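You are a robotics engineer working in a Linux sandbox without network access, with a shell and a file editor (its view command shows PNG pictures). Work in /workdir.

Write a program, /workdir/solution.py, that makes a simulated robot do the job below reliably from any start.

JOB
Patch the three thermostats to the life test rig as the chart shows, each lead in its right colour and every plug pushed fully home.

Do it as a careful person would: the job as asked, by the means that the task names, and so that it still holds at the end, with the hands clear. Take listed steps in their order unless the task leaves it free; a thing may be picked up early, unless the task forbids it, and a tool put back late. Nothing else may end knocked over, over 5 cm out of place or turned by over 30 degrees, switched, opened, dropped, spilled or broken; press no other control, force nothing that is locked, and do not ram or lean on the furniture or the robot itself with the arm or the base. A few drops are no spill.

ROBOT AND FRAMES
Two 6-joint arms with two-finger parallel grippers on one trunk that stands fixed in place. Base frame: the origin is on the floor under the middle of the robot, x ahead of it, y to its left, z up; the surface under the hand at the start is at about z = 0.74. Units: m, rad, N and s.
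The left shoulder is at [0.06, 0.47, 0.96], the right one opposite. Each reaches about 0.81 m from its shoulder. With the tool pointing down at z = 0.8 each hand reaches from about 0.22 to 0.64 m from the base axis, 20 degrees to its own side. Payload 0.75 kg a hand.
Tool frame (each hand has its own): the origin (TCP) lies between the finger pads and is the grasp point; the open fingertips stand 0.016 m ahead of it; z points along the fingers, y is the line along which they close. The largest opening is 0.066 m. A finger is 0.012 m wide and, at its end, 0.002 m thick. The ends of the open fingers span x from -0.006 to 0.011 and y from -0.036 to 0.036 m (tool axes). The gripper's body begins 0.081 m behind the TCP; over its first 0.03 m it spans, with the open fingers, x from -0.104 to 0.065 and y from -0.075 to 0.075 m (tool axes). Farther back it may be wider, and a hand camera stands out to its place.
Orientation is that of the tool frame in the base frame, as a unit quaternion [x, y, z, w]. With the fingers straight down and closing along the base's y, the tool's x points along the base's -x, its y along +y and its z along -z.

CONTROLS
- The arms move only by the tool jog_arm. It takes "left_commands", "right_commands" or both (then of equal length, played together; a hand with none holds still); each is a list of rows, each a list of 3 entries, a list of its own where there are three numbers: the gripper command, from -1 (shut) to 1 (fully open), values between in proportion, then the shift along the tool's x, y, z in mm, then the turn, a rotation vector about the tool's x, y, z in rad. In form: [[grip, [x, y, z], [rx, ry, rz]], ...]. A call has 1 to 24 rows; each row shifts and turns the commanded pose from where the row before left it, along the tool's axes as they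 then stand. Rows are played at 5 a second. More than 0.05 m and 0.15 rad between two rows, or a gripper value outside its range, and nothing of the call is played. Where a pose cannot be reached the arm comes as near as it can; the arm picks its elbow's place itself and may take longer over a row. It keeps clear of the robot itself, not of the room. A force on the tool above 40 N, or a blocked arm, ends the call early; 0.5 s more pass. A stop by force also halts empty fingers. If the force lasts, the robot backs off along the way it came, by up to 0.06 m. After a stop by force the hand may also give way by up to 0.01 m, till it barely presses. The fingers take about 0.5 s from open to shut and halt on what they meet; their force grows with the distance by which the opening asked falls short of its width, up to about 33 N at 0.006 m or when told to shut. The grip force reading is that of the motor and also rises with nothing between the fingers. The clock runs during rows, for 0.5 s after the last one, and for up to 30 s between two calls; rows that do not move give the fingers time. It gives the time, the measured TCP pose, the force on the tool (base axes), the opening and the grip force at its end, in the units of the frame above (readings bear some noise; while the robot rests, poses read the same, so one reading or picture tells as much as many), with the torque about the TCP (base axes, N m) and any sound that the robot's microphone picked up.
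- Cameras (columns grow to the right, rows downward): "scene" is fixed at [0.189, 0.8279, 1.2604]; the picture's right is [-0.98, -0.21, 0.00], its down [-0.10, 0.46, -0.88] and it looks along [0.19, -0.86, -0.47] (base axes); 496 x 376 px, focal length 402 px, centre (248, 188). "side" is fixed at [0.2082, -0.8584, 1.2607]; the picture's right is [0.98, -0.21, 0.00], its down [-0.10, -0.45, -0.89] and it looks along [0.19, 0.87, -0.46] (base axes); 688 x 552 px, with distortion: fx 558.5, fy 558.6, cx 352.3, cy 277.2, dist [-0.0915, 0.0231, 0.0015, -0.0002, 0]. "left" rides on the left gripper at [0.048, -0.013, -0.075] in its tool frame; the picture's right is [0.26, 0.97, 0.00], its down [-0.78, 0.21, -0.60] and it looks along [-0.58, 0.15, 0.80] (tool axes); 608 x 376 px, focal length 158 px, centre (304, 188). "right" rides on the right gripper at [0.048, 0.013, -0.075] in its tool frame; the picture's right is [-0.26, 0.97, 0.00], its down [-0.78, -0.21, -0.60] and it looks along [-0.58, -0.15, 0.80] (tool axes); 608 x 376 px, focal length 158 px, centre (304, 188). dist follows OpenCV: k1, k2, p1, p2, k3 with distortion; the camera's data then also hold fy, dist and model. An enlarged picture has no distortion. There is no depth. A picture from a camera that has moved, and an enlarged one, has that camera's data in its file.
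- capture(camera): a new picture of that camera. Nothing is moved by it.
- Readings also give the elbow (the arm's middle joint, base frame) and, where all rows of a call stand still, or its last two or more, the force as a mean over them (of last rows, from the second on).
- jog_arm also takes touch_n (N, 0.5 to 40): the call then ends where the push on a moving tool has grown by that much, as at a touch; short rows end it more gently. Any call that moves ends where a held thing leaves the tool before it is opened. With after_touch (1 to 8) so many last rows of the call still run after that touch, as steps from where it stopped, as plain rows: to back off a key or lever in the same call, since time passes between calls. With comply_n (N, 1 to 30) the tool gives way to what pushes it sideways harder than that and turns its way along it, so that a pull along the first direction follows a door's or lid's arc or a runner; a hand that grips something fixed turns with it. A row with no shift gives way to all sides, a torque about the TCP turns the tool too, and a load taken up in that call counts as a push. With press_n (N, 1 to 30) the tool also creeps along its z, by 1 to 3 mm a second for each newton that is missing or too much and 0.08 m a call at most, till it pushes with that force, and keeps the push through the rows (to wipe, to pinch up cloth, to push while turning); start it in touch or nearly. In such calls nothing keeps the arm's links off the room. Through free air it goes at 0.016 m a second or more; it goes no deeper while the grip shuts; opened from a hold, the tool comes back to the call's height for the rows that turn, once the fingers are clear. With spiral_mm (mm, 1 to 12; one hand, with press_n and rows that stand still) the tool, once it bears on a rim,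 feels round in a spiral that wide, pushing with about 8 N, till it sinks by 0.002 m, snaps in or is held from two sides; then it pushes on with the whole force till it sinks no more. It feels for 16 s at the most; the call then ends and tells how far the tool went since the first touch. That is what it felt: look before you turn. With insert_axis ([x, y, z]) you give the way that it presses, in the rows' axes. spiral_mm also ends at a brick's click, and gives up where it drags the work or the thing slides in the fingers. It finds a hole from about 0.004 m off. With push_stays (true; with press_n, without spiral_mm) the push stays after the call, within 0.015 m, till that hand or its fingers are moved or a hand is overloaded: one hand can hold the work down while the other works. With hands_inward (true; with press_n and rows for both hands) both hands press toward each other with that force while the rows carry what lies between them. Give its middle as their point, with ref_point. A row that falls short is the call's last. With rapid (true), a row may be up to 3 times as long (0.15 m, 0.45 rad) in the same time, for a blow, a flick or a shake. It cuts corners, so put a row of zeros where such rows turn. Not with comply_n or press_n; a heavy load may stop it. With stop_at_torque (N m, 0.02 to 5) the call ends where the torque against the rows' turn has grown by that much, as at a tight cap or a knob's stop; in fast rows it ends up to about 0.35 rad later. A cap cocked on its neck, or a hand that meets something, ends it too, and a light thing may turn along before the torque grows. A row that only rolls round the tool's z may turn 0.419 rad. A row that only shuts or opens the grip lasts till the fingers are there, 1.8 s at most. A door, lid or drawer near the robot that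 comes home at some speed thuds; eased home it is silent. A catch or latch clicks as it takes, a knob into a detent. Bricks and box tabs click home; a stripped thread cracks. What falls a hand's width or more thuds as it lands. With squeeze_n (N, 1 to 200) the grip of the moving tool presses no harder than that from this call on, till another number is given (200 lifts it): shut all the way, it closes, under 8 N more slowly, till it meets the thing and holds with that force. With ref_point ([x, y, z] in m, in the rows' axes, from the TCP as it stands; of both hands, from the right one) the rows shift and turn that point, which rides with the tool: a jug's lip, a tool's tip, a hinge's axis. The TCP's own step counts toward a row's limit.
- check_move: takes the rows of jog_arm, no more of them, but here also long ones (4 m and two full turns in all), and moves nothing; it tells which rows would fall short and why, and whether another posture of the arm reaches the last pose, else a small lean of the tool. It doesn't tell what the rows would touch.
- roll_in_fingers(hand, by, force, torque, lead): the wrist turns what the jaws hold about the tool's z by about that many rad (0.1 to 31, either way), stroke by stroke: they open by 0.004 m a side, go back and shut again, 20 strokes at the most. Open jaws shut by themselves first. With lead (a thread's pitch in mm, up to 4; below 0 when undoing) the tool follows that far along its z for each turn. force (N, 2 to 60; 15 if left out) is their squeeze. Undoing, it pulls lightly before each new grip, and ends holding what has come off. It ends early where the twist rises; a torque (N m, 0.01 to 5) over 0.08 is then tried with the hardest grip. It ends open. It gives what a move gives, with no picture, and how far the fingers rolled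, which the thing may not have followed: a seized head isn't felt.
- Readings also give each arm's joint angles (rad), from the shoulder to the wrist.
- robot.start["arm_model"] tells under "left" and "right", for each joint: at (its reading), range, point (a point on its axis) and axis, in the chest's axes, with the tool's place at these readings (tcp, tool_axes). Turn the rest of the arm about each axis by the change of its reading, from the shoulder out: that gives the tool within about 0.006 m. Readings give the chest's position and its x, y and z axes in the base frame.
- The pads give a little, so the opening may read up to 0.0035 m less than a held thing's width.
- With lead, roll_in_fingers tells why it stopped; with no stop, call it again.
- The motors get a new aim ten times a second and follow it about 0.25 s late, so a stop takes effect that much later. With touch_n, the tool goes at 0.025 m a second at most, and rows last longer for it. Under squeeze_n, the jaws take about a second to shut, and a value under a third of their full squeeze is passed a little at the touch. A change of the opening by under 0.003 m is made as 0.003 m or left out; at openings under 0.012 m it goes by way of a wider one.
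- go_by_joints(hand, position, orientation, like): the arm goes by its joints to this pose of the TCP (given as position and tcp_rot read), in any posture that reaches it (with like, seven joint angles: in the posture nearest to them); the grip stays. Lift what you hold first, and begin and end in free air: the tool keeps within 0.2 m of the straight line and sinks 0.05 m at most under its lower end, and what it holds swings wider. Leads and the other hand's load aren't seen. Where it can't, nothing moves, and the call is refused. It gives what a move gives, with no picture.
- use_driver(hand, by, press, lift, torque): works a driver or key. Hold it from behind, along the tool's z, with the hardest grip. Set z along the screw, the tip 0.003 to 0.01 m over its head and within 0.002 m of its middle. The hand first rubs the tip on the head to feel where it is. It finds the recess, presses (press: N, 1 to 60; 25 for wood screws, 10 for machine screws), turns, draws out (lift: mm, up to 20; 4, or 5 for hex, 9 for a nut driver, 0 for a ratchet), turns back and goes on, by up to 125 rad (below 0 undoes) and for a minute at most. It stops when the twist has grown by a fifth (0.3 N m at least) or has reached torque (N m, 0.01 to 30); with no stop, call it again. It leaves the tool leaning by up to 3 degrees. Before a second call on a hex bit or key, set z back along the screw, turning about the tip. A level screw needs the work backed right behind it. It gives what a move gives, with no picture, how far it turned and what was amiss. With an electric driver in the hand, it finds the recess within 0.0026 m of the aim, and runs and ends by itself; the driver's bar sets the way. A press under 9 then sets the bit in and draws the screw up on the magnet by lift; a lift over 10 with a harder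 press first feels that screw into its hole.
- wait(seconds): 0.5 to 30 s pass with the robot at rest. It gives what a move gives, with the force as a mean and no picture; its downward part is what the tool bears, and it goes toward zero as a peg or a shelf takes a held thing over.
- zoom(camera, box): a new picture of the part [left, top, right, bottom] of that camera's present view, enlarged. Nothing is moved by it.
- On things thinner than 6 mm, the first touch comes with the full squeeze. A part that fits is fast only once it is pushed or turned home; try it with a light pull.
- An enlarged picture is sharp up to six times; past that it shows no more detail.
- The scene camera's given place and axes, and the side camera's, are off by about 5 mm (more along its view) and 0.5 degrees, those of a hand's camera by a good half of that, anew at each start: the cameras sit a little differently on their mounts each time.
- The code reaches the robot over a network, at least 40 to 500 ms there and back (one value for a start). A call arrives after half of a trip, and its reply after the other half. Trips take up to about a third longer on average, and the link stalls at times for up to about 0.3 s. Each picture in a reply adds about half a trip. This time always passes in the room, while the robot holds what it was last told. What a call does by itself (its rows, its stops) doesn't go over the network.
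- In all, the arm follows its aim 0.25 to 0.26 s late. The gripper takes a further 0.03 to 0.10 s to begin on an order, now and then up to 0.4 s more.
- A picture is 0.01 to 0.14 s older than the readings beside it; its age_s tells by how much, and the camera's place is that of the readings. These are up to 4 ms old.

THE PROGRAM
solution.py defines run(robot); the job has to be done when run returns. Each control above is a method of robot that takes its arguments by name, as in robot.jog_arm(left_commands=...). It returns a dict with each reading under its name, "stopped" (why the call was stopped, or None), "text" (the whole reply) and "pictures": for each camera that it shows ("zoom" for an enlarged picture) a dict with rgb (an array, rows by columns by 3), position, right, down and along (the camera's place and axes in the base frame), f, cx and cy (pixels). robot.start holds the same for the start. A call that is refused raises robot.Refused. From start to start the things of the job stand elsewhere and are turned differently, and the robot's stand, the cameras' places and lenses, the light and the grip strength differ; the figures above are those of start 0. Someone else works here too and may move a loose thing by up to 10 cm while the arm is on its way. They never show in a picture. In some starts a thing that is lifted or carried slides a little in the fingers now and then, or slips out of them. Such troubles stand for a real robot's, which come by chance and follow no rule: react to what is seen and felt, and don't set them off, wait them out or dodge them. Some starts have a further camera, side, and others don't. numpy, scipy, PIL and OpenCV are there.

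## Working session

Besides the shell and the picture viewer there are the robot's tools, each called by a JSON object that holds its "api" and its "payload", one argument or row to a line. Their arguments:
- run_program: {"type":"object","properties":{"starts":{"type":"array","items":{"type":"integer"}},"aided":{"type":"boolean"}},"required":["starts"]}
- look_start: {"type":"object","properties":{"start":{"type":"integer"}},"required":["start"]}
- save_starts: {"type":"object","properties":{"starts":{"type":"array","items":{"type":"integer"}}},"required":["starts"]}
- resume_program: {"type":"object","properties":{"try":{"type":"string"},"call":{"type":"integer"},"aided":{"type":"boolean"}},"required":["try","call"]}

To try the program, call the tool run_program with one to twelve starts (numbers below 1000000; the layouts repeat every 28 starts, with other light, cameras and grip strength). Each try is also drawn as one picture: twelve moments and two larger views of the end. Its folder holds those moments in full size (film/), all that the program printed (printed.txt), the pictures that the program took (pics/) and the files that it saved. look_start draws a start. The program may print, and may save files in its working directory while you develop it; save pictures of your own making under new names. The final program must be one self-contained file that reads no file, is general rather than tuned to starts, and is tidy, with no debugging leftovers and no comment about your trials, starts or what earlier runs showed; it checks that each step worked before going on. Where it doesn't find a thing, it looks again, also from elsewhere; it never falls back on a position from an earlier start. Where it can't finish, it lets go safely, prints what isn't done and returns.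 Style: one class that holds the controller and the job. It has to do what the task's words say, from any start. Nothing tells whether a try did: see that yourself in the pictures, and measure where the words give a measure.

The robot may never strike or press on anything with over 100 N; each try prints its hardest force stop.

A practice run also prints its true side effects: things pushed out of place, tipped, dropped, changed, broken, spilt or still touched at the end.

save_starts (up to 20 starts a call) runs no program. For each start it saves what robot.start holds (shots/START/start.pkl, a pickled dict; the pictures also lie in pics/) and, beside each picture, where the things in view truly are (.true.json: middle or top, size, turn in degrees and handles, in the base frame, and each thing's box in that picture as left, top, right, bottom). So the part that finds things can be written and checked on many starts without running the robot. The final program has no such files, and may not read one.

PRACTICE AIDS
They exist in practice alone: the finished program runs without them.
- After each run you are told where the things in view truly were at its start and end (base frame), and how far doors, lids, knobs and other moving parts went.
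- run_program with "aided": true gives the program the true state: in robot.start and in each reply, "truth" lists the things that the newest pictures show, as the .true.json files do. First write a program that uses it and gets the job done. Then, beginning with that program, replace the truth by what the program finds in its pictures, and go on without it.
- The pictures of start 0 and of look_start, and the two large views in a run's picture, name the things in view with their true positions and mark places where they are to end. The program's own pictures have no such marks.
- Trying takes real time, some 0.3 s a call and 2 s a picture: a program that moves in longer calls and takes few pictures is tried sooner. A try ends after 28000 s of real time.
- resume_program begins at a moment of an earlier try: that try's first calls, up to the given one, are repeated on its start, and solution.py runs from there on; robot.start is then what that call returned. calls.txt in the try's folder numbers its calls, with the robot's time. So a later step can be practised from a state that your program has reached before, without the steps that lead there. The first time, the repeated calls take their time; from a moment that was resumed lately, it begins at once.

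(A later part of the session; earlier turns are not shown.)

View /workdir/tmp/m.png

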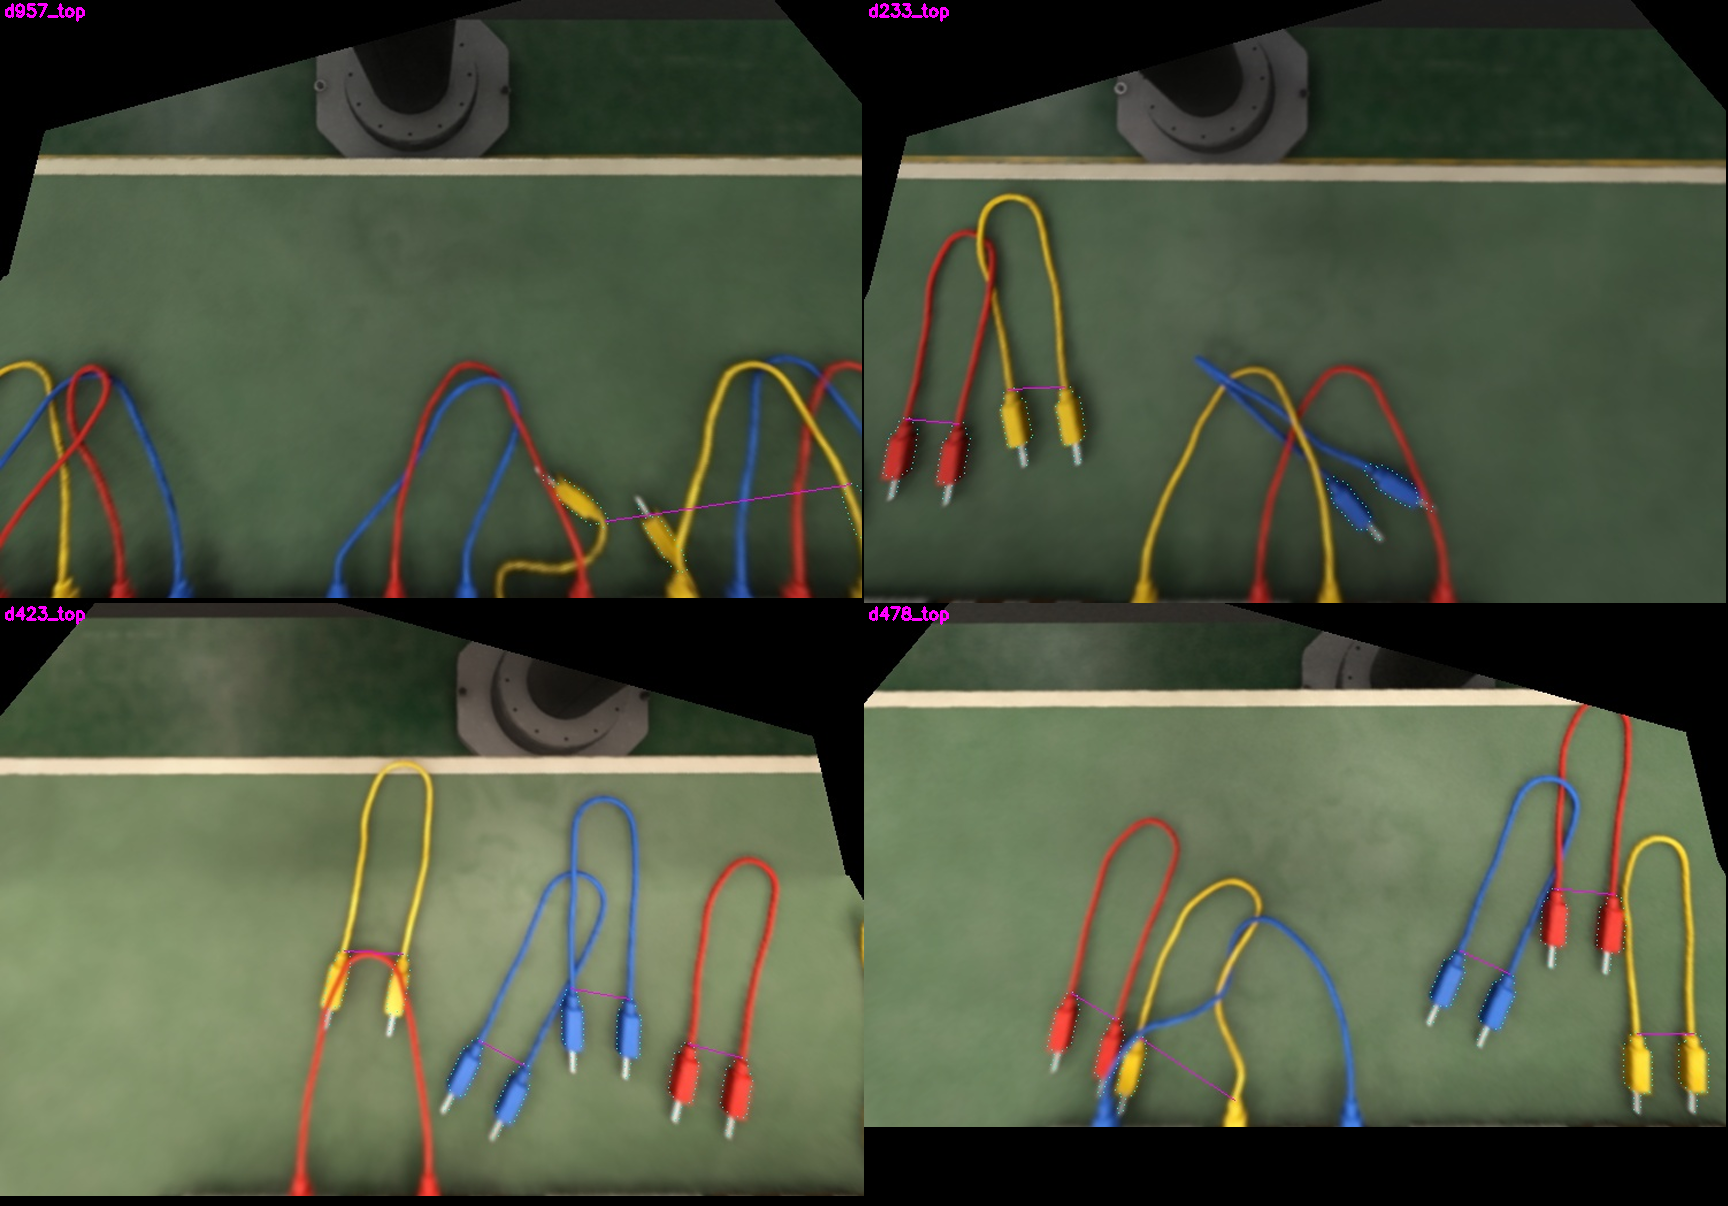

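```bash
cd /workdir; ls; wc -l src/*.py; cat build.sh; cat src/a_head.py
```

```text
build.sh
e.py
lib0.py
pics
runs
shots
solution.py
src
start0
tmp
vis.py
  164 src/a2_table.py
  269 src/a_head.py
  309 src/b_core.py
  456 src/c_job.py
   35 src/dev.py
   17 src/x1.py
   14 src/x2.py
   71 src/x3.py
   74 src/x4.py
   24 src/x5.py
   35 src/x6h.py
   42 src/z_dev.py
 1510 total
#!/bin/bash
cd /workdir; cat src/a_head.py src/a2_table.py src/b_core.py src/c_job.py src/dev.py src/z_dev.py $1 > solution.py; python3 -c "import solution"
"""Patch three thermostats to the life test rig, using the hand cameras."""
from types import SimpleNamespace as Record

import cv2
import numpy as np
from scipy.optimize import least_squares
from scipy.spatial.transform import Rotation

HANDS = ("left", "right")
SIDE = {"left": 1, "right": -1}
COLOURS = ("red", "blue", "yellow")
EX, EY, EZ = np.eye(3)

# The rig: along its front, each station has tabs 1, 2, 3, then LIVE, LOAD, COUNT.
SOCKET_NAMES = ("tab 1", "tab 2", "tab 3", "LIVE", "LOAD", "COUNT")
RING_KINDS = ("white",) * 3 + COLOURS
SOCKET_OFFSETS = np.array([0.25 * station + step - 0.344 for station in range(3)
                           for step in (0, 0.036, 0.072, 0.116, 0.152, 0.188)])
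SOCKET_HEIGHT = 0.036
# The patch chart: for each station, the rig terminals of tabs 1, 2 and 3. A lead has its terminal's colour.
CHART = (("LIVE", "LOAD", "COUNT"), ("LIVE", "COUNT", "LOAD"), ("LOAD", "LIVE", "COUNT"))
RING_RADIUS = 0.009
BENCH_Z = 0.74

# A plug's frame has its origin where the pin leaves the body, and x along the pin.
PIN_LENGTH = 0.016
BODY_LENGTH = 0.030
PLUG_REAR = 0.038
HALF_WIDTH = 0.006
CABLE_LENGTH = 0.30
UNPAIRED_COST = 10.0
LYING_Z = BENCH_Z + HALF_WIDTH
SURE_SCORE = 0.72
# Where the pin is tried, one after the other: to the left of and above where the socket is seen.
SEARCH = np.array([(0, 0), (0, 1), (0, -1), (0, 0), (1, 0.5), (-1, 0.5), (0, 2), (1, -0.7), (-1, -0.7),
                   (0, -2), (2, 0), (-2, 0)]) / 1000

JOINTS = [0, 1, 3, 4, 5, 6]
FULL_OPENING = 0.066
FINGER_END = 0.016
# Seen from the hand camera, the fingers begin this far forward of the tool's axis.
FINGER_SLOPE = 0.40


def rot(vector):
    """Rotation matrices of one or many rotation vectors."""
    return Rotation.from_rotvec(vector).as_matrix()


def rotvec(matrix):
    return Rotation.from_matrix(matrix).as_rotvec()


def norm(vector):
    return np.linalg.norm(vector, axis=-1)


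def tool_axes(yaw=0.0, pitch=0.0, roll=0.0):
    """Tool axes with the fingers down, pitched forward, rolled and turned (degrees)."""
    yaw, pitch, roll = np.radians([yaw, pitch, roll])
    return rot(yaw * EZ) @ rot(roll * EX) @ rot(-pitch * EY) @ np.diag([-1.0, 1.0, -1.0])


def heading(plug):
    """The direction of a plug's pin on the bench (degrees)."""
    return np.degrees(np.arctan2(plug.axes[1, 0], plug.axes[0, 0]))


def project(view, points):
    local = (np.asarray(points) - view.origin) @ view.axes
    return local[..., :2] / np.maximum(local[..., 2:], 1e-3) * view.f + view.centre


def sight_lines(view, pixels):
    """Directions of pixels in the camera's own axes."""
    flat = (np.asarray(pixels, float) - view.centre) / view.f
    return np.concatenate([flat, np.ones(flat.shape[:-1] + (1,))], -1)


def on_plane(view, pixels, point, normal):
    rays = sight_lines(view, pixels) @ view.axes.T
    return view.origin + rays * ((point - view.origin) @ normal / (rays @ normal))[..., None]


def sample(image, pixels):
    """Image values at an array of pixel positions; zero outside the image."""
    grid = pixels.reshape(-1, pixels.shape[-2], 2).astype(np.float32)
    values = cv2.remap(image, grid[..., 0], grid[..., 1], cv2.INTER_LINEAR)
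    return values.reshape(pixels.shape[:-1] + image.shape[2:])


def in_picture(view, pixels, margin=1.0):
    rows, columns = view.image.shape[:2]
    return ((pixels >= margin) & (pixels <= [columns - 1 - margin, rows - 1 - margin])).all(-1)


def tint(rgb, colour):
    """How purely pixels show a lead colour, whatever their brightness: 0 to 1."""
    r, g, b = rgb[..., 0], rgb[..., 1], rgb[..., 2]
    if colour == "red":
        other = np.maximum(g, b)
        value = (r - other) / (r + other + 12) / 0.6
    elif colour == "blue":
        value = (b - r) / (b + r + 12) / 0.6
    else:
        value = np.minimum((g - b) / (g + b + 12) / 0.7, (r - 0.6 * g) / (r + g + 12) / 0.18)
    return np.clip(value, 0, 1)


def other_tint(rgb, colour):
    """How purely pixels show any lead colour but this one."""
    return np.max([tint(rgb, other) for other in COLOURS if other != colour], 0)


def plug_parts():
    """Corner points of a plug's three convex parts: body, boot and pin."""
    def octagon(x, half):
        return [(x, a * p, b * q) for a in (1, -1) for b in (1, -1)
                for p, q in ((half, half - 1.5), (half - 1.5, half))]

    def circle(x, radius):
        return [(x, radius * np.cos(t), radius * np.sin(t)) for t in np.arange(24) * np.pi / 12]

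    body = octagon(0, 4.3) + octagon(-1.7, 6) + octagon(-28.3, 6) + octagon(-30, 4.3)
    boot = circle(-30, 4) + circle(-36.5, 4) + circle(-38, 2.5)
    pin = circle(0, 1.8) + circle(14.9, 1.8) + circle(15.5, 1.2)
    return [np.array(part) / 1000 for part in (body, boot, pin)]


PLUG_PARTS = plug_parts()


def plug_outline(view, origin, axes, spacing=3.0):
    """Points on a plug's silhouette (plug frame), their picture normals, and which are pin."""
    pixels = [project(view, part @ axes.T + origin).astype(np.float32) for part in PLUG_PARTS]
    hulls = [cv2.convexHull(part, returnPoints=False)[:, 0] for part in pixels]
    points, normals, is_pin = [], [], []
    for k, (part, flat, hull) in enumerate(zip(PLUG_PARTS, pixels, hulls)):
        ahead = np.roll(hull, -1)
        sides = flat[ahead] - flat[hull]
        ends = np.r_[0, np.cumsum(norm(sides))]
        for along in np.arange(spacing / 2, min(ends[-1], 2000), spacing):
            side = np.searchsorted(ends, along) - 1
            length = ends[side + 1] - ends[side]
            t = (along - ends[side]) / length
            pixel = flat[hull[side]] + t * sides[side]
            normal = sides[side, ::-1] * [1, -1] / length
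            normal *= np.sign((pixel - flat.mean(0)) @ normal)
            outside = tuple(map(float, pixel + normal))
            if all(cv2.pointPolygonTest(pixels[o][hulls[o]], outside, True) < -1
                   for o in range(3) if o != k):
                points.append(part[hull[side]] * (1 - t) + part[ahead[side]] * t)
                normals.append(normal)
                is_pin.append(k == 2)
    return np.array(points), np.array(normals), np.array(is_pin, bool)


def plug_edges(view, pixels, normals, is_pin, colour, reach):
    """Distance along each normal to the plug's edge, where one was found, and where another lead hides it."""
    steps = np.arange(-reach - 3, reach + 3.01, 0.5)
    lines = pixels[:, None] + normals[:, None] * steps[None, :, None]
    rgb = sample(view.image, lines)
    coloured = tint(rgb, colour)
    steel = np.minimum(rgb[..., 0], 1.2 * rgb[..., 2]) * (1 - coloured)
    steel /= max(np.percentile(steel[is_pin], 85) if is_pin.any() else 0, 20)
    inside = np.where(is_pin[:, None], steel, coloured)
    drop = inside[:, :-8] - inside[:, 8:]
    contrast = norm(np.sqrt(rgb[:, 2:-6] + 4) - np.sqrt(rgb[:, 6:-2] + 4))
    steps = steps[4:-4]
    best = (drop * contrast * np.exp(-0.5 * (steps / reach) ** 2)).argmax(1)
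    near = np.abs(np.arange(len(steps)) - best[:, None]) <= 3
    weight = norm(rgb[:, 3:-5] - rgb[:, 5:-3]) ** 2 * near + 1e-9
    hidden = other_tint(rgb[np.arange(len(best)), best + 8], colour) > 0.55
    found = (in_picture(view, lines).all(1) & (drop[np.arange(len(best)), best] > 0.25)
             & (best > 0) & (best < len(steps) - 1) & ~hidden)
    return weight @ steps / weight.sum(1), found, hidden


def fit_plug(view, origin, axes, colour, spread, reaches=(8, 5, 3, 3), jaws=None):
    """Fit a plug's pose to its outline. spread: prior shift and turn along the plug's axes.

    For a held plug, jaws is the line along which they close; the sides that they hide are left out.
    """
    frame = axes if jaws is None else np.array([axes[:, 0], jaws, np.cross(axes[:, 0], jaws)]).T

    def pose(x):
        return origin + frame @ x[:3], rot(frame @ x[3:]) @ axes

    def misses(x):
        at, turned = pose(x)
        return ((project(view, points @ turned.T + at) - edges) * normals).sum(1)

    x, prior = np.zeros(6), np.asarray(spread, float) ** -2
    for reach in reaches:
        at, turned = pose(x)
        points, normals, is_pin = plug_outline(view, at, turned)
        if len(points) < 15:
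            return None
        if jaws is not None:
            shown = (points[:, 0] < -0.027) | (points[:, 0] > -0.001)
            points, normals, is_pin = points[shown], normals[shown], is_pin[shown]
        pixels = project(view, points @ turned.T + at)
        shift, found, hidden = plug_edges(view, pixels, normals, is_pin, colour, reach)
        edges = pixels + normals * shift[:, None]
        if found.sum() < 12:
            return None
        for _ in range(3):
            miss = misses(x)
            slope = np.array([misses(x + step) - miss for step in np.eye(6) * 1e-5]).T / 1e-5
            weight = found * np.where(is_pin, 0.4, 1) / (1 + (4 * miss / reach) ** 2) * (3 / reach) ** 2
            x -= np.linalg.solve(slope.T @ (slope * weight[:, None]) + np.diag(prior),
                                 slope.T @ (weight * miss) + prior * x)
    close = found & (np.abs(misses(x)) < 1.3)
    at, turned = pose(x)
    return Record(colour=colour, origin=at, axes=turned, pin_share=close[is_pin].sum() / max(is_pin.sum(), 1),
                  share=close[~is_pin].sum() / max((~is_pin).sum() - 0.6 * hidden[~is_pin].sum(), 1))


def fit_ring(view, centre, axes, slack=1.0):
    """Fit the rim of a socket's ring near centre, in the plane of axes' y and z."""
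    angles = np.arange(72) * np.pi / 36
    cos, sin = np.cos(angles), np.sin(angles)
    spokes = cos[:, None] * axes[:, 1] + sin[:, None] * axes[:, 2]
    basis = np.c_[np.ones(72), cos, sin, np.cos(2 * angles), np.sin(2 * angles)]
    prior = np.array([0.002 * slack, 0.01, 0.01, 0.0005 * slack, 0.0005 * slack]) ** -2.0
    radii = np.arange(0.0045, 0.0135, 0.0001)
    for tolerance in (0.0008, 0.0004, 0.0002):
        lines = project(view, centre + spokes[:, None] * radii[None, :, None])
        rgb = sample(view.image, lines)
        inner = rgb[:, 3:15].mean(1)
        paint = np.median(inner[norm(inner) >= np.percentile(norm(inner), 55)], 0)
        step = norm(rgb[:, 6:] - rgb[:, :-6])
        likeness = norm(np.sqrt(rgb + 4) - np.sqrt(paint + 4))
        score = step * (np.roll(likeness, 5, 1)[:, :-6] < 2.5) * (likeness[:, 6:] > likeness[:, :-6])
        score[:, :8] = 0
        best = score.argmax(1)
        weight = step ** 2 * (np.abs(np.arange(step.shape[1]) - best[:, None]) <= 6) + 1e-9
        rim = weight @ radii[3:-3] / weight.sum(1) - RING_RADIUS
        found = (score.max(1) > 12) & in_picture(view, lines[np.arange(72), best + 6])
        if found.sum() < 14:
            return None
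        x = np.zeros(5)
        for scale in (0.002, 0.001, tolerance, tolerance, tolerance):
            weight = found / (1 + ((rim - basis @ x) / scale) ** 2) ** 2 / 0.0003 ** 2
            x = np.linalg.solve(basis.T @ (basis * weight[:, None]) + np.diag(prior), basis.T @ (weight * rim))
        centre = centre + axes[:, 1:] @ x[1:3]
    close = found & (np.abs(rim - basis @ x) < 0.0003)
    purity = {colour: tint(paint, colour) for colour in COLOURS}
    kind = max(purity, key=purity.get)
    if purity[kind] < 0.55:
        kind = "white" if paint.min() > 0.45 * paint.max() else None
    return Record(centre=centre, radius=RING_RADIUS + x[0], kind=kind, share=close.mean(),
                  lopsided=norm(basis[close, 1:3].mean(0)) if close.any() else 1.0)


def find_rings(view, point, axes):
    """All whole socket rings that a view shows near the rig's front plane."""
    cell = 0.0007
    across = np.arange(-0.32, 0.32, cell) + (view.origin - point) @ axes[:, 1]
    up = np.arange(-0.08, 0.06, cell)
    grid = point + across[None, :, None] * axes[:, 1] + up[:, None, None] * axes[:, 2]
    bright = np.log(sample(view.image, project(view, grid)).max(2) + 12)
    circle = np.zeros((17, 17), np.uint8)
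    cv2.circle(circle, (8, 8), 8, 1)
    score = cv2.erode(bright, circle) - cv2.blur(bright, (3, 3))
    peaks = np.argwhere((score > 0.35) & (score == cv2.dilate(score, np.ones((15, 15)))))
    rings = [fit_ring(view, grid[row, column], axes) for row, column in peaks[:60]]
    return [ring for ring in rings
            if ring and ring.kind and ring.share > 0.7 and abs(ring.radius / RING_RADIUS - 1) < 0.3]
```

```bash
cd /workdir; cat src/a2_table.py
```

```text
def top_view(views, low, high, cell):
    """Views from one viewpoint, merged into one that looks straight down on the bench."""
    origin = np.mean([view.origin for view in views], 0)
    xs, ys = np.arange(low[0], high[0], cell), np.arange(low[1], high[1], cell)
    grid = np.stack(np.meshgrid(xs, ys, [LYING_Z], indexing="ij"), -1)[:, :, 0]
    total, weights = np.zeros(grid.shape, np.float32), np.zeros(grid.shape[:2], np.float32)
    for view in views:
        pixels = project(view, grid)
        size = np.array(view.image.shape[1::-1])
        weight = np.clip(np.minimum(pixels - 1, size - 2 - pixels).min(-1), 0, 60) ** 2
        if len(views) > 1:
            rays = (grid - view.origin) @ view.axes @ view.arm.mount_axes.T
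            weight *= np.clip((rays[..., 0] / np.abs(rays[..., 2]) + FINGER_SLOPE) / 0.1, 0, 1) ** 2
        total += sample(view.image, pixels) * weight[..., None]
        weights += weight
    return Record(image=total / np.maximum(weights, 1e-6)[..., None], seen=weights > 0, origin=origin, cell=cell,
                  axes=np.array([EY, EX, -EZ]).T, f=(origin[2] - LYING_Z) / cell,
                  centre=(origin[1::-1] - [ys[0], xs[0]]) / cell)


def plug_guesses(top, own, other):
    """Middles and headings of the patches in a top view that are shaped like a plug's body."""
    cell = 0.0015
    shrink = top.cell / cell
    own, other = (cv2.resize(mask, None, fx=shrink, fy=shrink, interpolation=cv2.INTER_AREA) for mask in (own, other))
    x, y = np.mgrid[-18:19, -18:19] * cell
    angles, scores = np.arange(18) * np.pi / 18, []
    for angle in angles:
        along = np.abs(x * np.cos(angle) + y * np.sin(angle))
        across = np.abs(y * np.cos(angle) - x * np.sin(angle))
        body = (along < BODY_LENGTH / 2) & (across < HALF_WIDTH)
        around = (along < BODY_LENGTH / 2 + 0.006) & (across < HALF_WIDTH + 0.006) & ~body
        filled, covered = (cv2.filter2D(mask, -1, body / body.sum()) for mask in (own, other))
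        scores.append(filled + np.minimum(0.6 * covered, filled) - 0.5 * cv2.filter2D(own, -1, around / around.sum()))
    best, which = np.max(scores, 0), np.argmax(scores, 0)
    peaks = np.argwhere((best > 0.5) & (best == cv2.dilate(best, np.ones((7, 7)))))
    return [(on_plane(top, (peak[::-1] + 0.5) / shrink - 0.5, LYING_Z * EZ, EZ), angles[which[tuple(peak)]])
            for peak in peaks[np.argsort(-best[tuple(peaks.T)])][:40]]


def match_plug(top, maps, middle, angle):
    """The best match of a plug's shape near a guess, by what shows on its body, on its pin and round it."""
    lean = np.abs((middle - top.origin) @ rot(angle * EZ))[:2] / (top.origin[2] - LYING_Z)
    length, width = np.array([BODY_LENGTH / 2, HALF_WIDTH]) + HALF_WIDTH * lean * 0.8
    body = [(x, y) for x in np.linspace(-1, 1, 9) * (length - 0.0015) for y in np.linspace(-1, 1, 5) * (width - 0.0015)]
    boot = [(-0.021, y) for y in (-0.002, 0.002)]
    pin = [(x, 0) for x in np.linspace(length + 0.003, 0.028, 5)]
    rim = ([(x, side * (width + 0.003)) for x in np.linspace(-0.012, 0.012, 5) for side in (1, -1)]
           + [(x, side * 0.0045) for x in (length + 0.003, length + 0.006) for side in (1, -1)]
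           + [(-length - 0.005, side * (width + 0.001)) for side in (1, -1)])
    places = complex(*middle[:2]) + np.exp(1j * angle) * np.add.outer(np.arange(-8, 9), 1j * np.arange(-4, 5)).ravel() / 1000
    turns = np.exp(1j * (angle + np.radians(np.arange(-16, 17, 4))))
    values = []
    for points, image in zip((body + boot, pin, rim), maps):
        spots = (places[:, None, None] + turns[:, None] * (np.array(points) @ [1, 1j])).reshape(-1, len(points))
        values.append(sample(image, project(top, np.stack([spots.real, spots.imag, 0 * spots.real + LYING_Z], -1))).mean(1))
    scores = values[0] + 0.4 * values[1] - 0.6 * values[2]
    place, turn = divmod(scores.argmax(), len(turns))
    axes = rot(np.angle(turns[turn]) * EZ)
    return dict(origin=np.array([places[place].real, places[place].imag, LYING_Z]) + axes[:, 0] * BODY_LENGTH / 2,
                axes=axes, score=scores.max() / 1.4)


def find_plugs(top):
    """The sure and the doubtful plugs that lie on the bench, best match first."""
    grey = top.image.min(2)
    bench = cv2.medianBlur(grey.astype(np.uint8), 21) + 8.0
    steel = np.clip((grey / bench - 1.1) / 0.5, 0, 1).astype(np.float32)
    masks = {colour: np.clip((tint(top.image, colour) - 0.25) / 0.35, 0, 1) for colour in COLOURS}
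    coloured = cv2.morphologyEx(np.max(list(masks.values()), 0), cv2.MORPH_CLOSE, np.ones((5, 5)))
    matches = []
    for colour, own in masks.items():
        maps = (0.6 * own + 1.4 * coloured - 1, np.maximum(2 * steel, coloured) - 1, own)
        matches += [Record(colour=colour, socket=None, mate=None, **match_plug(top, maps, middle, angle + turn))
                    for middle, angle in plug_guesses(top, own, coloured - own) for turn in (0, np.pi)]
    sure, doubtful = [], []
    for plug in sorted(matches, key=lambda plug: -plug.score):
        rivals = [other.colour for other in sure if norm(body_middle(plug) - body_middle(other)) < 0.0105]
        if plug.score > 0.1 and plug.colour not in rivals:
            (sure if plug.score > SURE_SCORE and not rivals else doubtful).append(plug)
    return sure, doubtful


def body_middle(plug):
    return plug.origin - plug.axes[:, 0] * BODY_LENGTH / 2


def plug_box(origin, axes, pad):
    """Corners of a box round a plug."""
    return np.array([[x, y, z] for x in (PIN_LENGTH + pad, -PLUG_REAR - pad)
                     for y in (-HALF_WIDTH - pad, HALF_WIDTH + pad) for z in (-HALF_WIDTH, HALF_WIDTH)]) @ axes.T + origin


def follow_cable(top, roughness, start, ends):
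    """The cost of the best smooth path, one lead long, from a plug's rear to each other plug's."""
    def rear(plug):
        at, behind = project(top, plug.origin - np.outer([PLUG_REAR, PLUG_REAR + 0.005], plug.axes[:, 0])) @ [1, 1j]
        return at * top.cell, (behind - at) / abs(behind - at)

    step, turns = 0.004, np.linspace(-0.4, 0.4, 9)
    place, course = (np.array([value]) for value in rear(start))
    cost, best, goals = np.zeros(1), np.full(len(ends), np.inf), [rear(end) for end in ends]
    for length in np.arange(step, CABLE_LENGTH + 0.09, step):
        course = (course[:, None] * np.exp(1j * turns)).ravel()
        place = np.repeat(place, len(turns)) + step * course
        pixels = np.c_[place.real, place.imag] / top.cell
        cost = (cost[:, None] + 2.5 * turns ** 2).ravel() + 1 - sample(1 - roughness, pixels[None])[0]
        order = np.argsort(cost)
        cells = np.round(np.c_[place.real / 0.002, place.imag / 0.002, np.angle(course) / 0.2]) @ [1e6, 1e2, 1]
        keep = order[np.sort(np.unique(cells[order], return_index=True)[1])[:900]]
        place, course, cost = place[keep], course[keep], cost[keep]
        for k, (end, (at, outward)) in enumerate(zip(ends, goals)):
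            raised = (start.socket is not None) + (end.socket is not None)
            stretch = (length - CABLE_LENGTH - 0.015 * raised) / (0.015 + 0.012 * raised)
            total = cost + np.abs((place - at) / 0.004) ** 2 + 2 * np.abs(course + outward) ** 2 + stretch ** 2
            best[k] = min(best[k], total.min())
    return best


def pair_plugs(top, colour, plugs, doubtful):
    """Trace the cables of one colour, and give each plug its mate. Gives the doubtful plugs that are mates."""
    plugs, doubtful = ([plug for plug in group if plug.colour == colour][:most]
                       for group, most in ((plugs, 8), (doubtful, 14)))
    masks = {c: cv2.GaussianBlur((tint(top.image, c) > 0.4).astype(np.float32), (0, 0), 0.001 / top.cell)
             for c in COLOURS}
    hidden = np.clip(sum(masks[c] for c in COLOURS if c != colour) + ~top.seen, 0, 1)
    roughness = (np.clip(1 - 1.15 * masks[colour], 0, 1) * (1 - 0.7 * hidden)).astype(np.float32)
    count, ends = len(plugs), plugs + doubtful
    costs = np.array([follow_cable(top, roughness, plug, ends) for plug in plugs]).reshape(count, len(ends))
    costs[:, :count] = np.minimum(costs[:, :count], costs[:, :count].T)
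    costs[:, count:] += [2 * UNPAIRED_COST * (SURE_SCORE - plug.score) for plug in doubtful]

    def pairings(rest):
        if not rest:
            yield 0.0, []
            return
        for cost, pairs in pairings(rest[1:]):
            yield cost + UNPAIRED_COST, pairs
        for other in rest[1:]:
            if costs[rest[0], other] < 2 * UNPAIRED_COST:
                for cost, pairs in pairings([k for k in rest[1:] if k != other]):
                    yield cost + costs[rest[0], other], pairs + [(rest[0], other)]

    def join(a, b, margin):
        ends[a].mate, ends[b].mate = ends[b], ends[a]
        ends[a].margin = ends[b].margin = margin
        ends[a].cost = ends[b].cost = costs[a, b]  #DBG

    ranked = sorted(pairings(list(range(count))))
    for a, b in ranked[0][1]:
        join(a, b, next(cost for cost, pairs in ranked if (a, b) not in pairs) - ranked[0][0])
    for a, b in sorted(np.ndindex(costs.shape), key=lambda pair: costs[pair]):
        if b >= count and not ends[a].mate and not ends[b].mate and costs[a, b] < 2 * UNPAIRED_COST:
            join(a, b, 2 * UNPAIRED_COST - costs[a, b])
    return [plug for plug in doubtful if plug.mate]


def loop_of(first, second, outward):
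    """Points along the cable of a lead that is plugged into two sockets, as seen from above."""
    t = np.linspace(0, 1, 30)[:, None]
    reach = 0.175 - 0.22 * norm(first - second)
    return (first + (second - first) * (3 * t ** 2 - 2 * t ** 3) + outward * (PLUG_REAR + 3 * reach * t * (1 - t)))[:, :2]
```

```bash
cd /workdir; cat src/b_core.py
```

```text
class Trouble(Exception):
    """A step did not work out."""


class Patcher:
    """Arm control, self-calibration and the patching job."""

    # Half width of each joint's friction band (rad).
    PLAY = np.array([0.0060, 0.0105, 0.0075, 0.0025, 0.0020, 0.0040])
    STIFFNESS = np.array([80.0, 240.0, 227.0, 48.0, 80.0, 30.0])
    # Expected size of an arm's errors: joint offsets, sag, camera shift, camera turn.
    ERROR_SPREAD = np.r_[0.03, 0.015, 0.025, 0.07, 0.035, 0.06, 1e-6, [0.08] * 5, [0.003] * 3, [0.005] * 3]
    RIG_GUESS = np.array([0.54, 0.0, BENCH_Z + SOCKET_HEIGHT, 0.0])
    RIG_SPREAD = np.array([0.2, 0.2, 0.002, 0.05])

    def __init__(self, robot):
        self.robot = robot
        self.reading = robot.start
        self.arms = {hand: self.describe_arm(hand) for hand in HANDS}
        self.rig = self.RIG_GUESS.copy()
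        self.ring_sightings = []
        self.seated = {}
        self.connections = [
            Record(station=station, colour=RING_KINDS[SOCKET_NAMES.index(terminal)],
                   sockets=(6 * station + tab, 6 * station + SOCKET_NAMES.index(terminal)))
            for station, terminals in enumerate(CHART) for tab, terminal in enumerate(terminals)]

    # ------------------------------------------------------------------ arm model

    def describe_arm(self, hand):
        start = self.robot.start
        model, picture = start["arm_model"][hand], start["pictures"][hand]
        tcp = np.array(start[hand + "_position"])
        tool = rot(rotvec(np.array(model["tool_axes"]).T))
        joint_axes = np.array(model["axis"])[JOINTS]
        camera = rot(rotvec(np.array([picture[key] for key in ("right", "down", "along")]).T))
        zero = np.array(model["at"])[JOINTS]
        return Record(
            hand=hand, zero=zero, limits=np.array(model["range"])[JOINTS], tcp=tcp, tool=tool,
            joint_axes=joint_axes / norm(joint_axes)[:, None],
            joint_points=np.array(model["point"])[JOINTS] + tcp - model["tcp"],
            mount=(picture["position"] - tcp) @ tool, mount_axes=tool.T @ camera, picture=picture,
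            errors=np.zeros(len(self.ERROR_SPREAD)), q=zero.copy(), lead=np.zeros(6),
            grip=1.0, parked=False, held=None, jaw_middle=None, touches=[])

    @staticmethod
    def chain(arm, q):
        """Tool pose, joint axes and joint points for one or many sets of joint angles."""
        turn, shift = np.eye(3), np.zeros(q.shape[:-1] + (3,))
        axes, points = [], []
        for j, (axis, point) in enumerate(zip(arm.joint_axes, arm.joint_points)):
            points.append(turn @ point + shift)
            turn = turn @ rot((q[..., j, None] - arm.zero[j]) * axis)
            shift = points[-1] - turn @ point
            axes.append(turn @ axis)
        return turn @ arm.tcp + shift, turn @ arm.tool, np.stack(axes, -2), np.stack(points, -2)

    def true_chain(self, arm, q, errors=None):
        """Like chain, with the joints' offsets and their sag under the hand's weight."""
        errors = arm.errors if errors is None else errors
        tcp, tool, axes, points = self.chain(arm, q)
        weight_at = (tcp - 0.09 * tool[..., 2])[..., None, :]
        load = (np.cross(weight_at - points, -EZ) * axes).sum(-1)
        return self.chain(arm, q + errors[:6] + errors[6:12] * load)

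    def camera_pose(self, arm, q, errors=None):
        errors = arm.errors if errors is None else errors
        tcp, tool = self.true_chain(arm, q, errors)[:2]
        return tcp + tool @ (arm.mount + errors[12:15]), tool @ arm.mount_axes @ rot(errors[15:])

    def solve(self, arm, tcp, tool, q, true=True):
        """Joint angles near q for a tool pose, or None."""
        q = np.array(q, float)
        for _ in range(40):
            at, turned, axes, points = (self.true_chain if true else self.chain)(arm, q)
            miss = np.r_[tcp - at, 0.2 * rotvec(tool @ turned.T)]
            if norm(miss) < 2e-5:
                break
            slope = np.vstack([np.cross(axes, at - points).T, 0.2 * axes.T])
            step = np.linalg.solve(slope.T @ slope + 2e-5 * np.eye(6), slope.T @ miss)
            q = np.clip(q + step * min(1, 0.35 / np.abs(step).max()), *arm.limits.T)
        return q if norm(miss) < 0.001 else None

    def joints_at(self, arm, tcp, tool, rough):
        """Joint angles that go with a pose reading, finer than the joints' own readings."""
        q = self.solve(arm, tcp, tool, rough, true=False)
        return rough if q is None or np.abs(q - rough).max() > 0.05 else q

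    def pose(self, arm):
        return self.true_chain(arm, arm.q)[:2]

    def reach(self, arm, tcp, tool):
        """Joint angles for a tool pose in the arm's usual posture, or None."""
        offset = tcp - arm.joint_points[0]
        waist = np.arctan2(offset[1], offset[0]) * arm.joint_axes[0, 2]
        yaw = np.arctan2(-tool[0, 1], tool[1, 1])
        twist = arm.zero[5] - arm.zero[0] + waist + yaw * arm.joint_axes[5, 2]
        return self.solve(arm, tcp, tool, [waist, 0.6, 1.4, 0.0, 0.8, (twist + np.pi) % (2 * np.pi) - np.pi])

    def comfort(self, arm, tcp, tool):
        """1 for a pose well away from joint limits and singular postures, below 0 for a bad one."""
        q = self.reach(arm, tcp, tool)
        if q is None:
            return -5.0
        return min((q[4] - 0.25) / 0.25, (arm.limits[1, 1] - 0.02 - q[1]) / 0.12, (q[2] - 0.45) / 0.3,
                   (2.85 - abs(q[5])) / 0.3, (1.9 - abs(q[3])) / 0.5, 1.0)

    # ------------------------------------------------------------------ motion

    def jog(self, arm, rows, aim=None):
        """Play rows, and keep track of how far each joint's command leads the joint."""
        aim = arm.q + arm.lead if aim is None else aim
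        self.reading = reading = self.robot.jog_arm(**{arm.hand + "_commands": rows})
        arm.q = self.joints_at(arm, np.array(reading[arm.hand + "_position"]),
                               Rotation.from_quat(reading[arm.hand + "_tcp_rot"]).as_matrix(),
                               np.array(reading[arm.hand + "_joint angles"])[JOINTS])
        arm.lead = np.zeros(6) if "now the measured one" in reading["text"] else aim - arm.q
        arm.parked = False
        return reading

    def rows_through(self, arm, aims, step, rest):
        """Rows that lead the commanded pose in straight lines through these joint angles."""
        rows = []
        at, turned = self.chain(arm, arm.q + arm.lead)[:2]
        for aim in aims:
            tcp, tool = self.chain(arm, aim)[:2]
            turn = rotvec(turned.T @ tool)
            count = int(max(norm(tcp - at) / step, norm(turn) / 0.12)) + 1
            for k in range(count):
                shift = (tcp - at) @ turned @ rot(turn * k / count) / count
                rows.append([arm.grip, (1000 * shift).tolist(), (turn / count).tolist()])
            at, turned = tcp, tool
        return rows + [[arm.grip, [0, 0, 0], [0, 0, 0]]] * rest

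    def move(self, arm, *poses, step=0.03, rest=1):
        """Go through true tool poses in free air, allowing for the joints' friction."""
        aims = [arm.q]
        for tcp, tool in poses:
            goal = self.reach(arm, tcp, tool)
            if goal is None:
                raise Trouble(f"the {arm.hand} arm cannot reach {np.round(tcp, 3)}")
            aims.append(goal)
        travel, before = aims[-1] - aims[-2], arm.q
        moving = np.abs(travel) > 0.0015
        aims[-1] = aims[-1] + np.where(moving, np.sign(travel) * self.PLAY, arm.lead * (len(poses) == 1))
        rows = self.rows_through(arm, aims[1:], step, rest)
        for first in range(0, len(rows), 24):
            stopped = self.jog(arm, rows[first:first + 24], aims[-1])["stopped"]
            if stopped:
                arm.lead = np.clip(arm.lead, -self.PLAY, self.PLAY)
                raise Trouble(stopped)
        miss = norm(self.pose(arm)[0] - poses[-1][0])
        if miss < 0.012:
            slid = (np.abs(arm.q - before) > 0.004) & (np.abs(travel) > 0.004)
            usual = np.where(slid, np.sign(travel) * self.PLAY, np.clip(arm.lead, -self.PLAY, self.PLAY))
            arm.lead += (0.7 if np.abs(arm.q - before).max() > 0.1 else 0.3) * (usual - arm.lead)
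        return miss

    def steer(self, arm, goal, load=0.0, step=0.006):
        """A short move by joints that may end in touch; joints that are not to move keep their command."""
        travel = goal - arm.q
        aim = goal + np.where(np.abs(travel) > 0.0005, np.sign(travel) * self.PLAY, arm.lead) + load
        return self.jog(arm, self.rows_through(arm, [aim], step, rest=2), aim)

    def fine_goal(self, arm, point, target, tool, weights, wrist_only=False):
        """Joint angles that bring a point of the tool to a nearby target.

        The large joints stick and jump on very short steps, so those are left to the wrist.
        """
        tcp, turned, axes, points = self.true_chain(arm, arm.q)
        at = tcp + turned @ point
        weights = np.r_[weights, 0.02, 0.02, 0.02]
        slope = np.vstack([np.cross(axes, at - points).T, axes.T]) * weights[:, None]
        miss = np.r_[target - at, rotvec(tool @ turned.T)] * weights
        free = np.array([not wrist_only] * 3 + [True] * 3)
        for _ in range(3):
            travel = np.linalg.solve((slope * free).T @ (slope * free) + 1e-4 * np.eye(6), (slope * free).T @ miss)
            free[:3] &= np.abs(travel[:3]) > 0.004
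        return arm.q + travel * free

    def set_opening(self, arm, opening):
        arm.grip = 2 * opening / FULL_OPENING - 1
        return self.jog(arm, [[arm.grip, [0, 0, 0], [0, 0, 0]]])[arm.hand + "_opening"]

    # ------------------------------------------------------------------ pictures

    def aim_view(self, view):
        view.origin, view.axes = self.camera_pose(view.arm, view.q)
        return view

    def blind_view(self, arm, q=None):
        """The geometry of the hand camera's whole picture, without taking it."""
        picture = arm.picture
        return self.aim_view(Record(arm=arm, q=arm.q if q is None else q, f=picture["f"], image=picture["rgb"],
                                    centre=np.array([picture["cx"], picture["cy"]]) - 0.5))

    def look(self, arm, points, margin=4):
        """An enlarged picture from the hand camera that takes in these points."""
        whole = self.blind_view(arm)
        size = np.array(whole.image.shape[1::-1])
        pixels = np.clip(project(whole, points), 0, size)
        low, high = pixels.min(0) - margin, pixels.max(0) + margin
        half = size / 2 * np.clip(((high - low) / size).max(), 1 / 6.3, 1)
        middle = np.clip((low + high) / 2, half, size - half)
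        box = np.round(np.r_[middle - half, middle + half]).astype(int).tolist()
        picture = self.robot.zoom(camera=arm.hand, box=box)["pictures"]["zoom"]
        tool = rot(rotvec(np.array([picture[key] for key in ("right", "down", "along")]).T)) @ arm.mount_axes.T
        arm.q = self.joints_at(arm, picture["position"] - tool @ arm.mount, tool, arm.q)
        return self.aim_view(Record(
            arm=arm, q=arm.q, f=picture["f"], centre=np.array([picture["cx"], picture["cy"]]) - 0.5,
            image=cv2.GaussianBlur(picture["rgb"].astype(np.float32), (0, 0), 0.8)))

    # ------------------------------------------------------------------ the rig

    def rig_axes(self):
        return rot(self.rig[3] * EZ)

    def sockets(self, rig=None):
        rig = self.rig if rig is None else rig
        return rig[:3] - SOCKET_OFFSETS[:, None] * rot(rig[3] * EZ)[:, 1]

    def note_ring(self, view, index, ring):
        line = sight_lines(view, project(view, ring.centre))
        self.ring_sightings.append(Record(hand=view.arm.hand, q=view.q, index=index, line=line / norm(line)))

    def calibrate(self, scales=(0.001,)):
        """Fit the rig's place and both arms' errors to all sightings of sockets."""
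        count = len(self.ERROR_SPREAD)
        spread = np.r_[self.RIG_SPREAD, self.ERROR_SPREAD, self.ERROR_SPREAD]
        guess = np.r_[self.RIG_GUESS, np.zeros(2 * count)]
        groups = []
        for k, hand in enumerate(HANDS):
            seen = [s for s in self.ring_sightings if s.hand == hand]
            if seen:
                postures, which = np.unique([s.q for s in seen], axis=0, return_inverse=True)
                groups.append((self.arms[hand], slice(4 + k * count, 4 + (k + 1) * count), postures,
                               which.ravel(), [s.index for s in seen], np.array([s.line for s in seen])))

        def misses(x):
            values, parts = guess + x * spread, []
            for arm, part, postures, which, indices, lines in groups:
                origins, axes = self.camera_pose(arm, postures, values[part])
                local = np.einsum("ni,nij->nj", self.sockets(values[:4])[indices] - origins[which], axes[which])
                parts.append(local - lines * norm(local)[:, None])
            return np.vstack(parts)

        def residuals(x, scale):
            miss = misses(x)
            return np.r_[(miss / (1 + (norm(miss)[:, None] / scale) ** 2) ** 0.4).ravel() / 0.0004, x]

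        x = (np.r_[self.rig, self.arms["left"].errors, self.arms["right"].errors] - guess) / spread
        for scale in scales:
            x = least_squares(residuals, x, args=(scale,), max_nfev=12).x
        values = guess + x * spread
        self.rig = values[:4]
        self.arms["left"].errors, self.arms["right"].errors = values[4:].reshape(2, count)
        return np.median(norm(misses(x)))

    def name_rings(self, views, gate, coloured_only=False):
        """Match the rings in these views with the rig's sockets."""
        self.ring_sightings = []
        for view in views:
            self.aim_view(view)
            for ring in find_rings(view, self.rig[:3], self.rig_axes()):
                if coloured_only and (ring.kind == "white" or abs(ring.centre[1] - view.origin[1]) > 0.19):
                    continue
                distances = norm(self.sockets() - ring.centre)
                distances[np.array(RING_KINDS * 3) != ring.kind] = np.inf
                if distances.min() < gate:
                    self.note_ring(view, distances.argmin(), ring)

    def park(self, arm):
        tcp, tool = self.pose(arm)
        self.move(arm, (np.r_[min(tcp[0], 0.42), tcp[1], max(tcp[2], 0.90)], tool),
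                  (np.array([0.36, 0.38 * SIDE[arm.hand], 0.96]), tool_axes()), step=0.045)
        arm.parked = True

    def use(self, hand):
        """The arm of this hand, with the other one out of its way."""
        for other in self.arms.values():
            if other.hand != hand and not other.parked:
                self.park(other)
        return self.arms[hand]

    def survey_rig(self):
        """Look at the sockets from several postures, to find the rig and calibrate both arms."""
        views = []
        self.park(self.arms["right"])
        for hand, arm in self.arms.items():
            side = SIDE[hand]
            for x, y, z, yaw, pitch, roll in ((0.42, 0.30, 0.90, 0, 30, 0), (0.42, 0.14, 0.90, 15, 35, 0),
                                              (0.41, 0.00, 0.88, -15, 35, 0), (0.42, 0.02, 0.83, 0, 20, 25),
                                              (0.42, 0.14, 0.81, 30, 15, 0), (0.42, 0.20, 0.81, -30, 15, 0),
                                              (0.42, 0.30, 0.81, 0, 15, 0)):
                self.move(arm, (np.array([x, side * y, z]), tool_axes(side * yaw, pitch, -side * roll)), step=0.04, rest=2)
                origin = self.blind_view(arm).origin
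                ahead = origin[1] + side * np.tan(np.radians(yaw)) * (self.rig[0] - origin[0])
                for middle in (-0.12, 0.12) if pitch > 25 else (0,):
                    views.append(self.look(arm, [[self.rig[0], ahead + middle + dy, self.rig[2] + dz]
                                                 for dy in (-0.13, 0.13) for dz in (-0.04, 0.04)]))
            self.park(arm)
        self.name_rings(views, 0.12, coloured_only=True)
        self.calibrate((0.03, 0.005))
        for gate in (0.012, 0.005):
            self.name_rings(views, gate)
            miss = self.calibrate((0.004, 0.001))
        return miss
```

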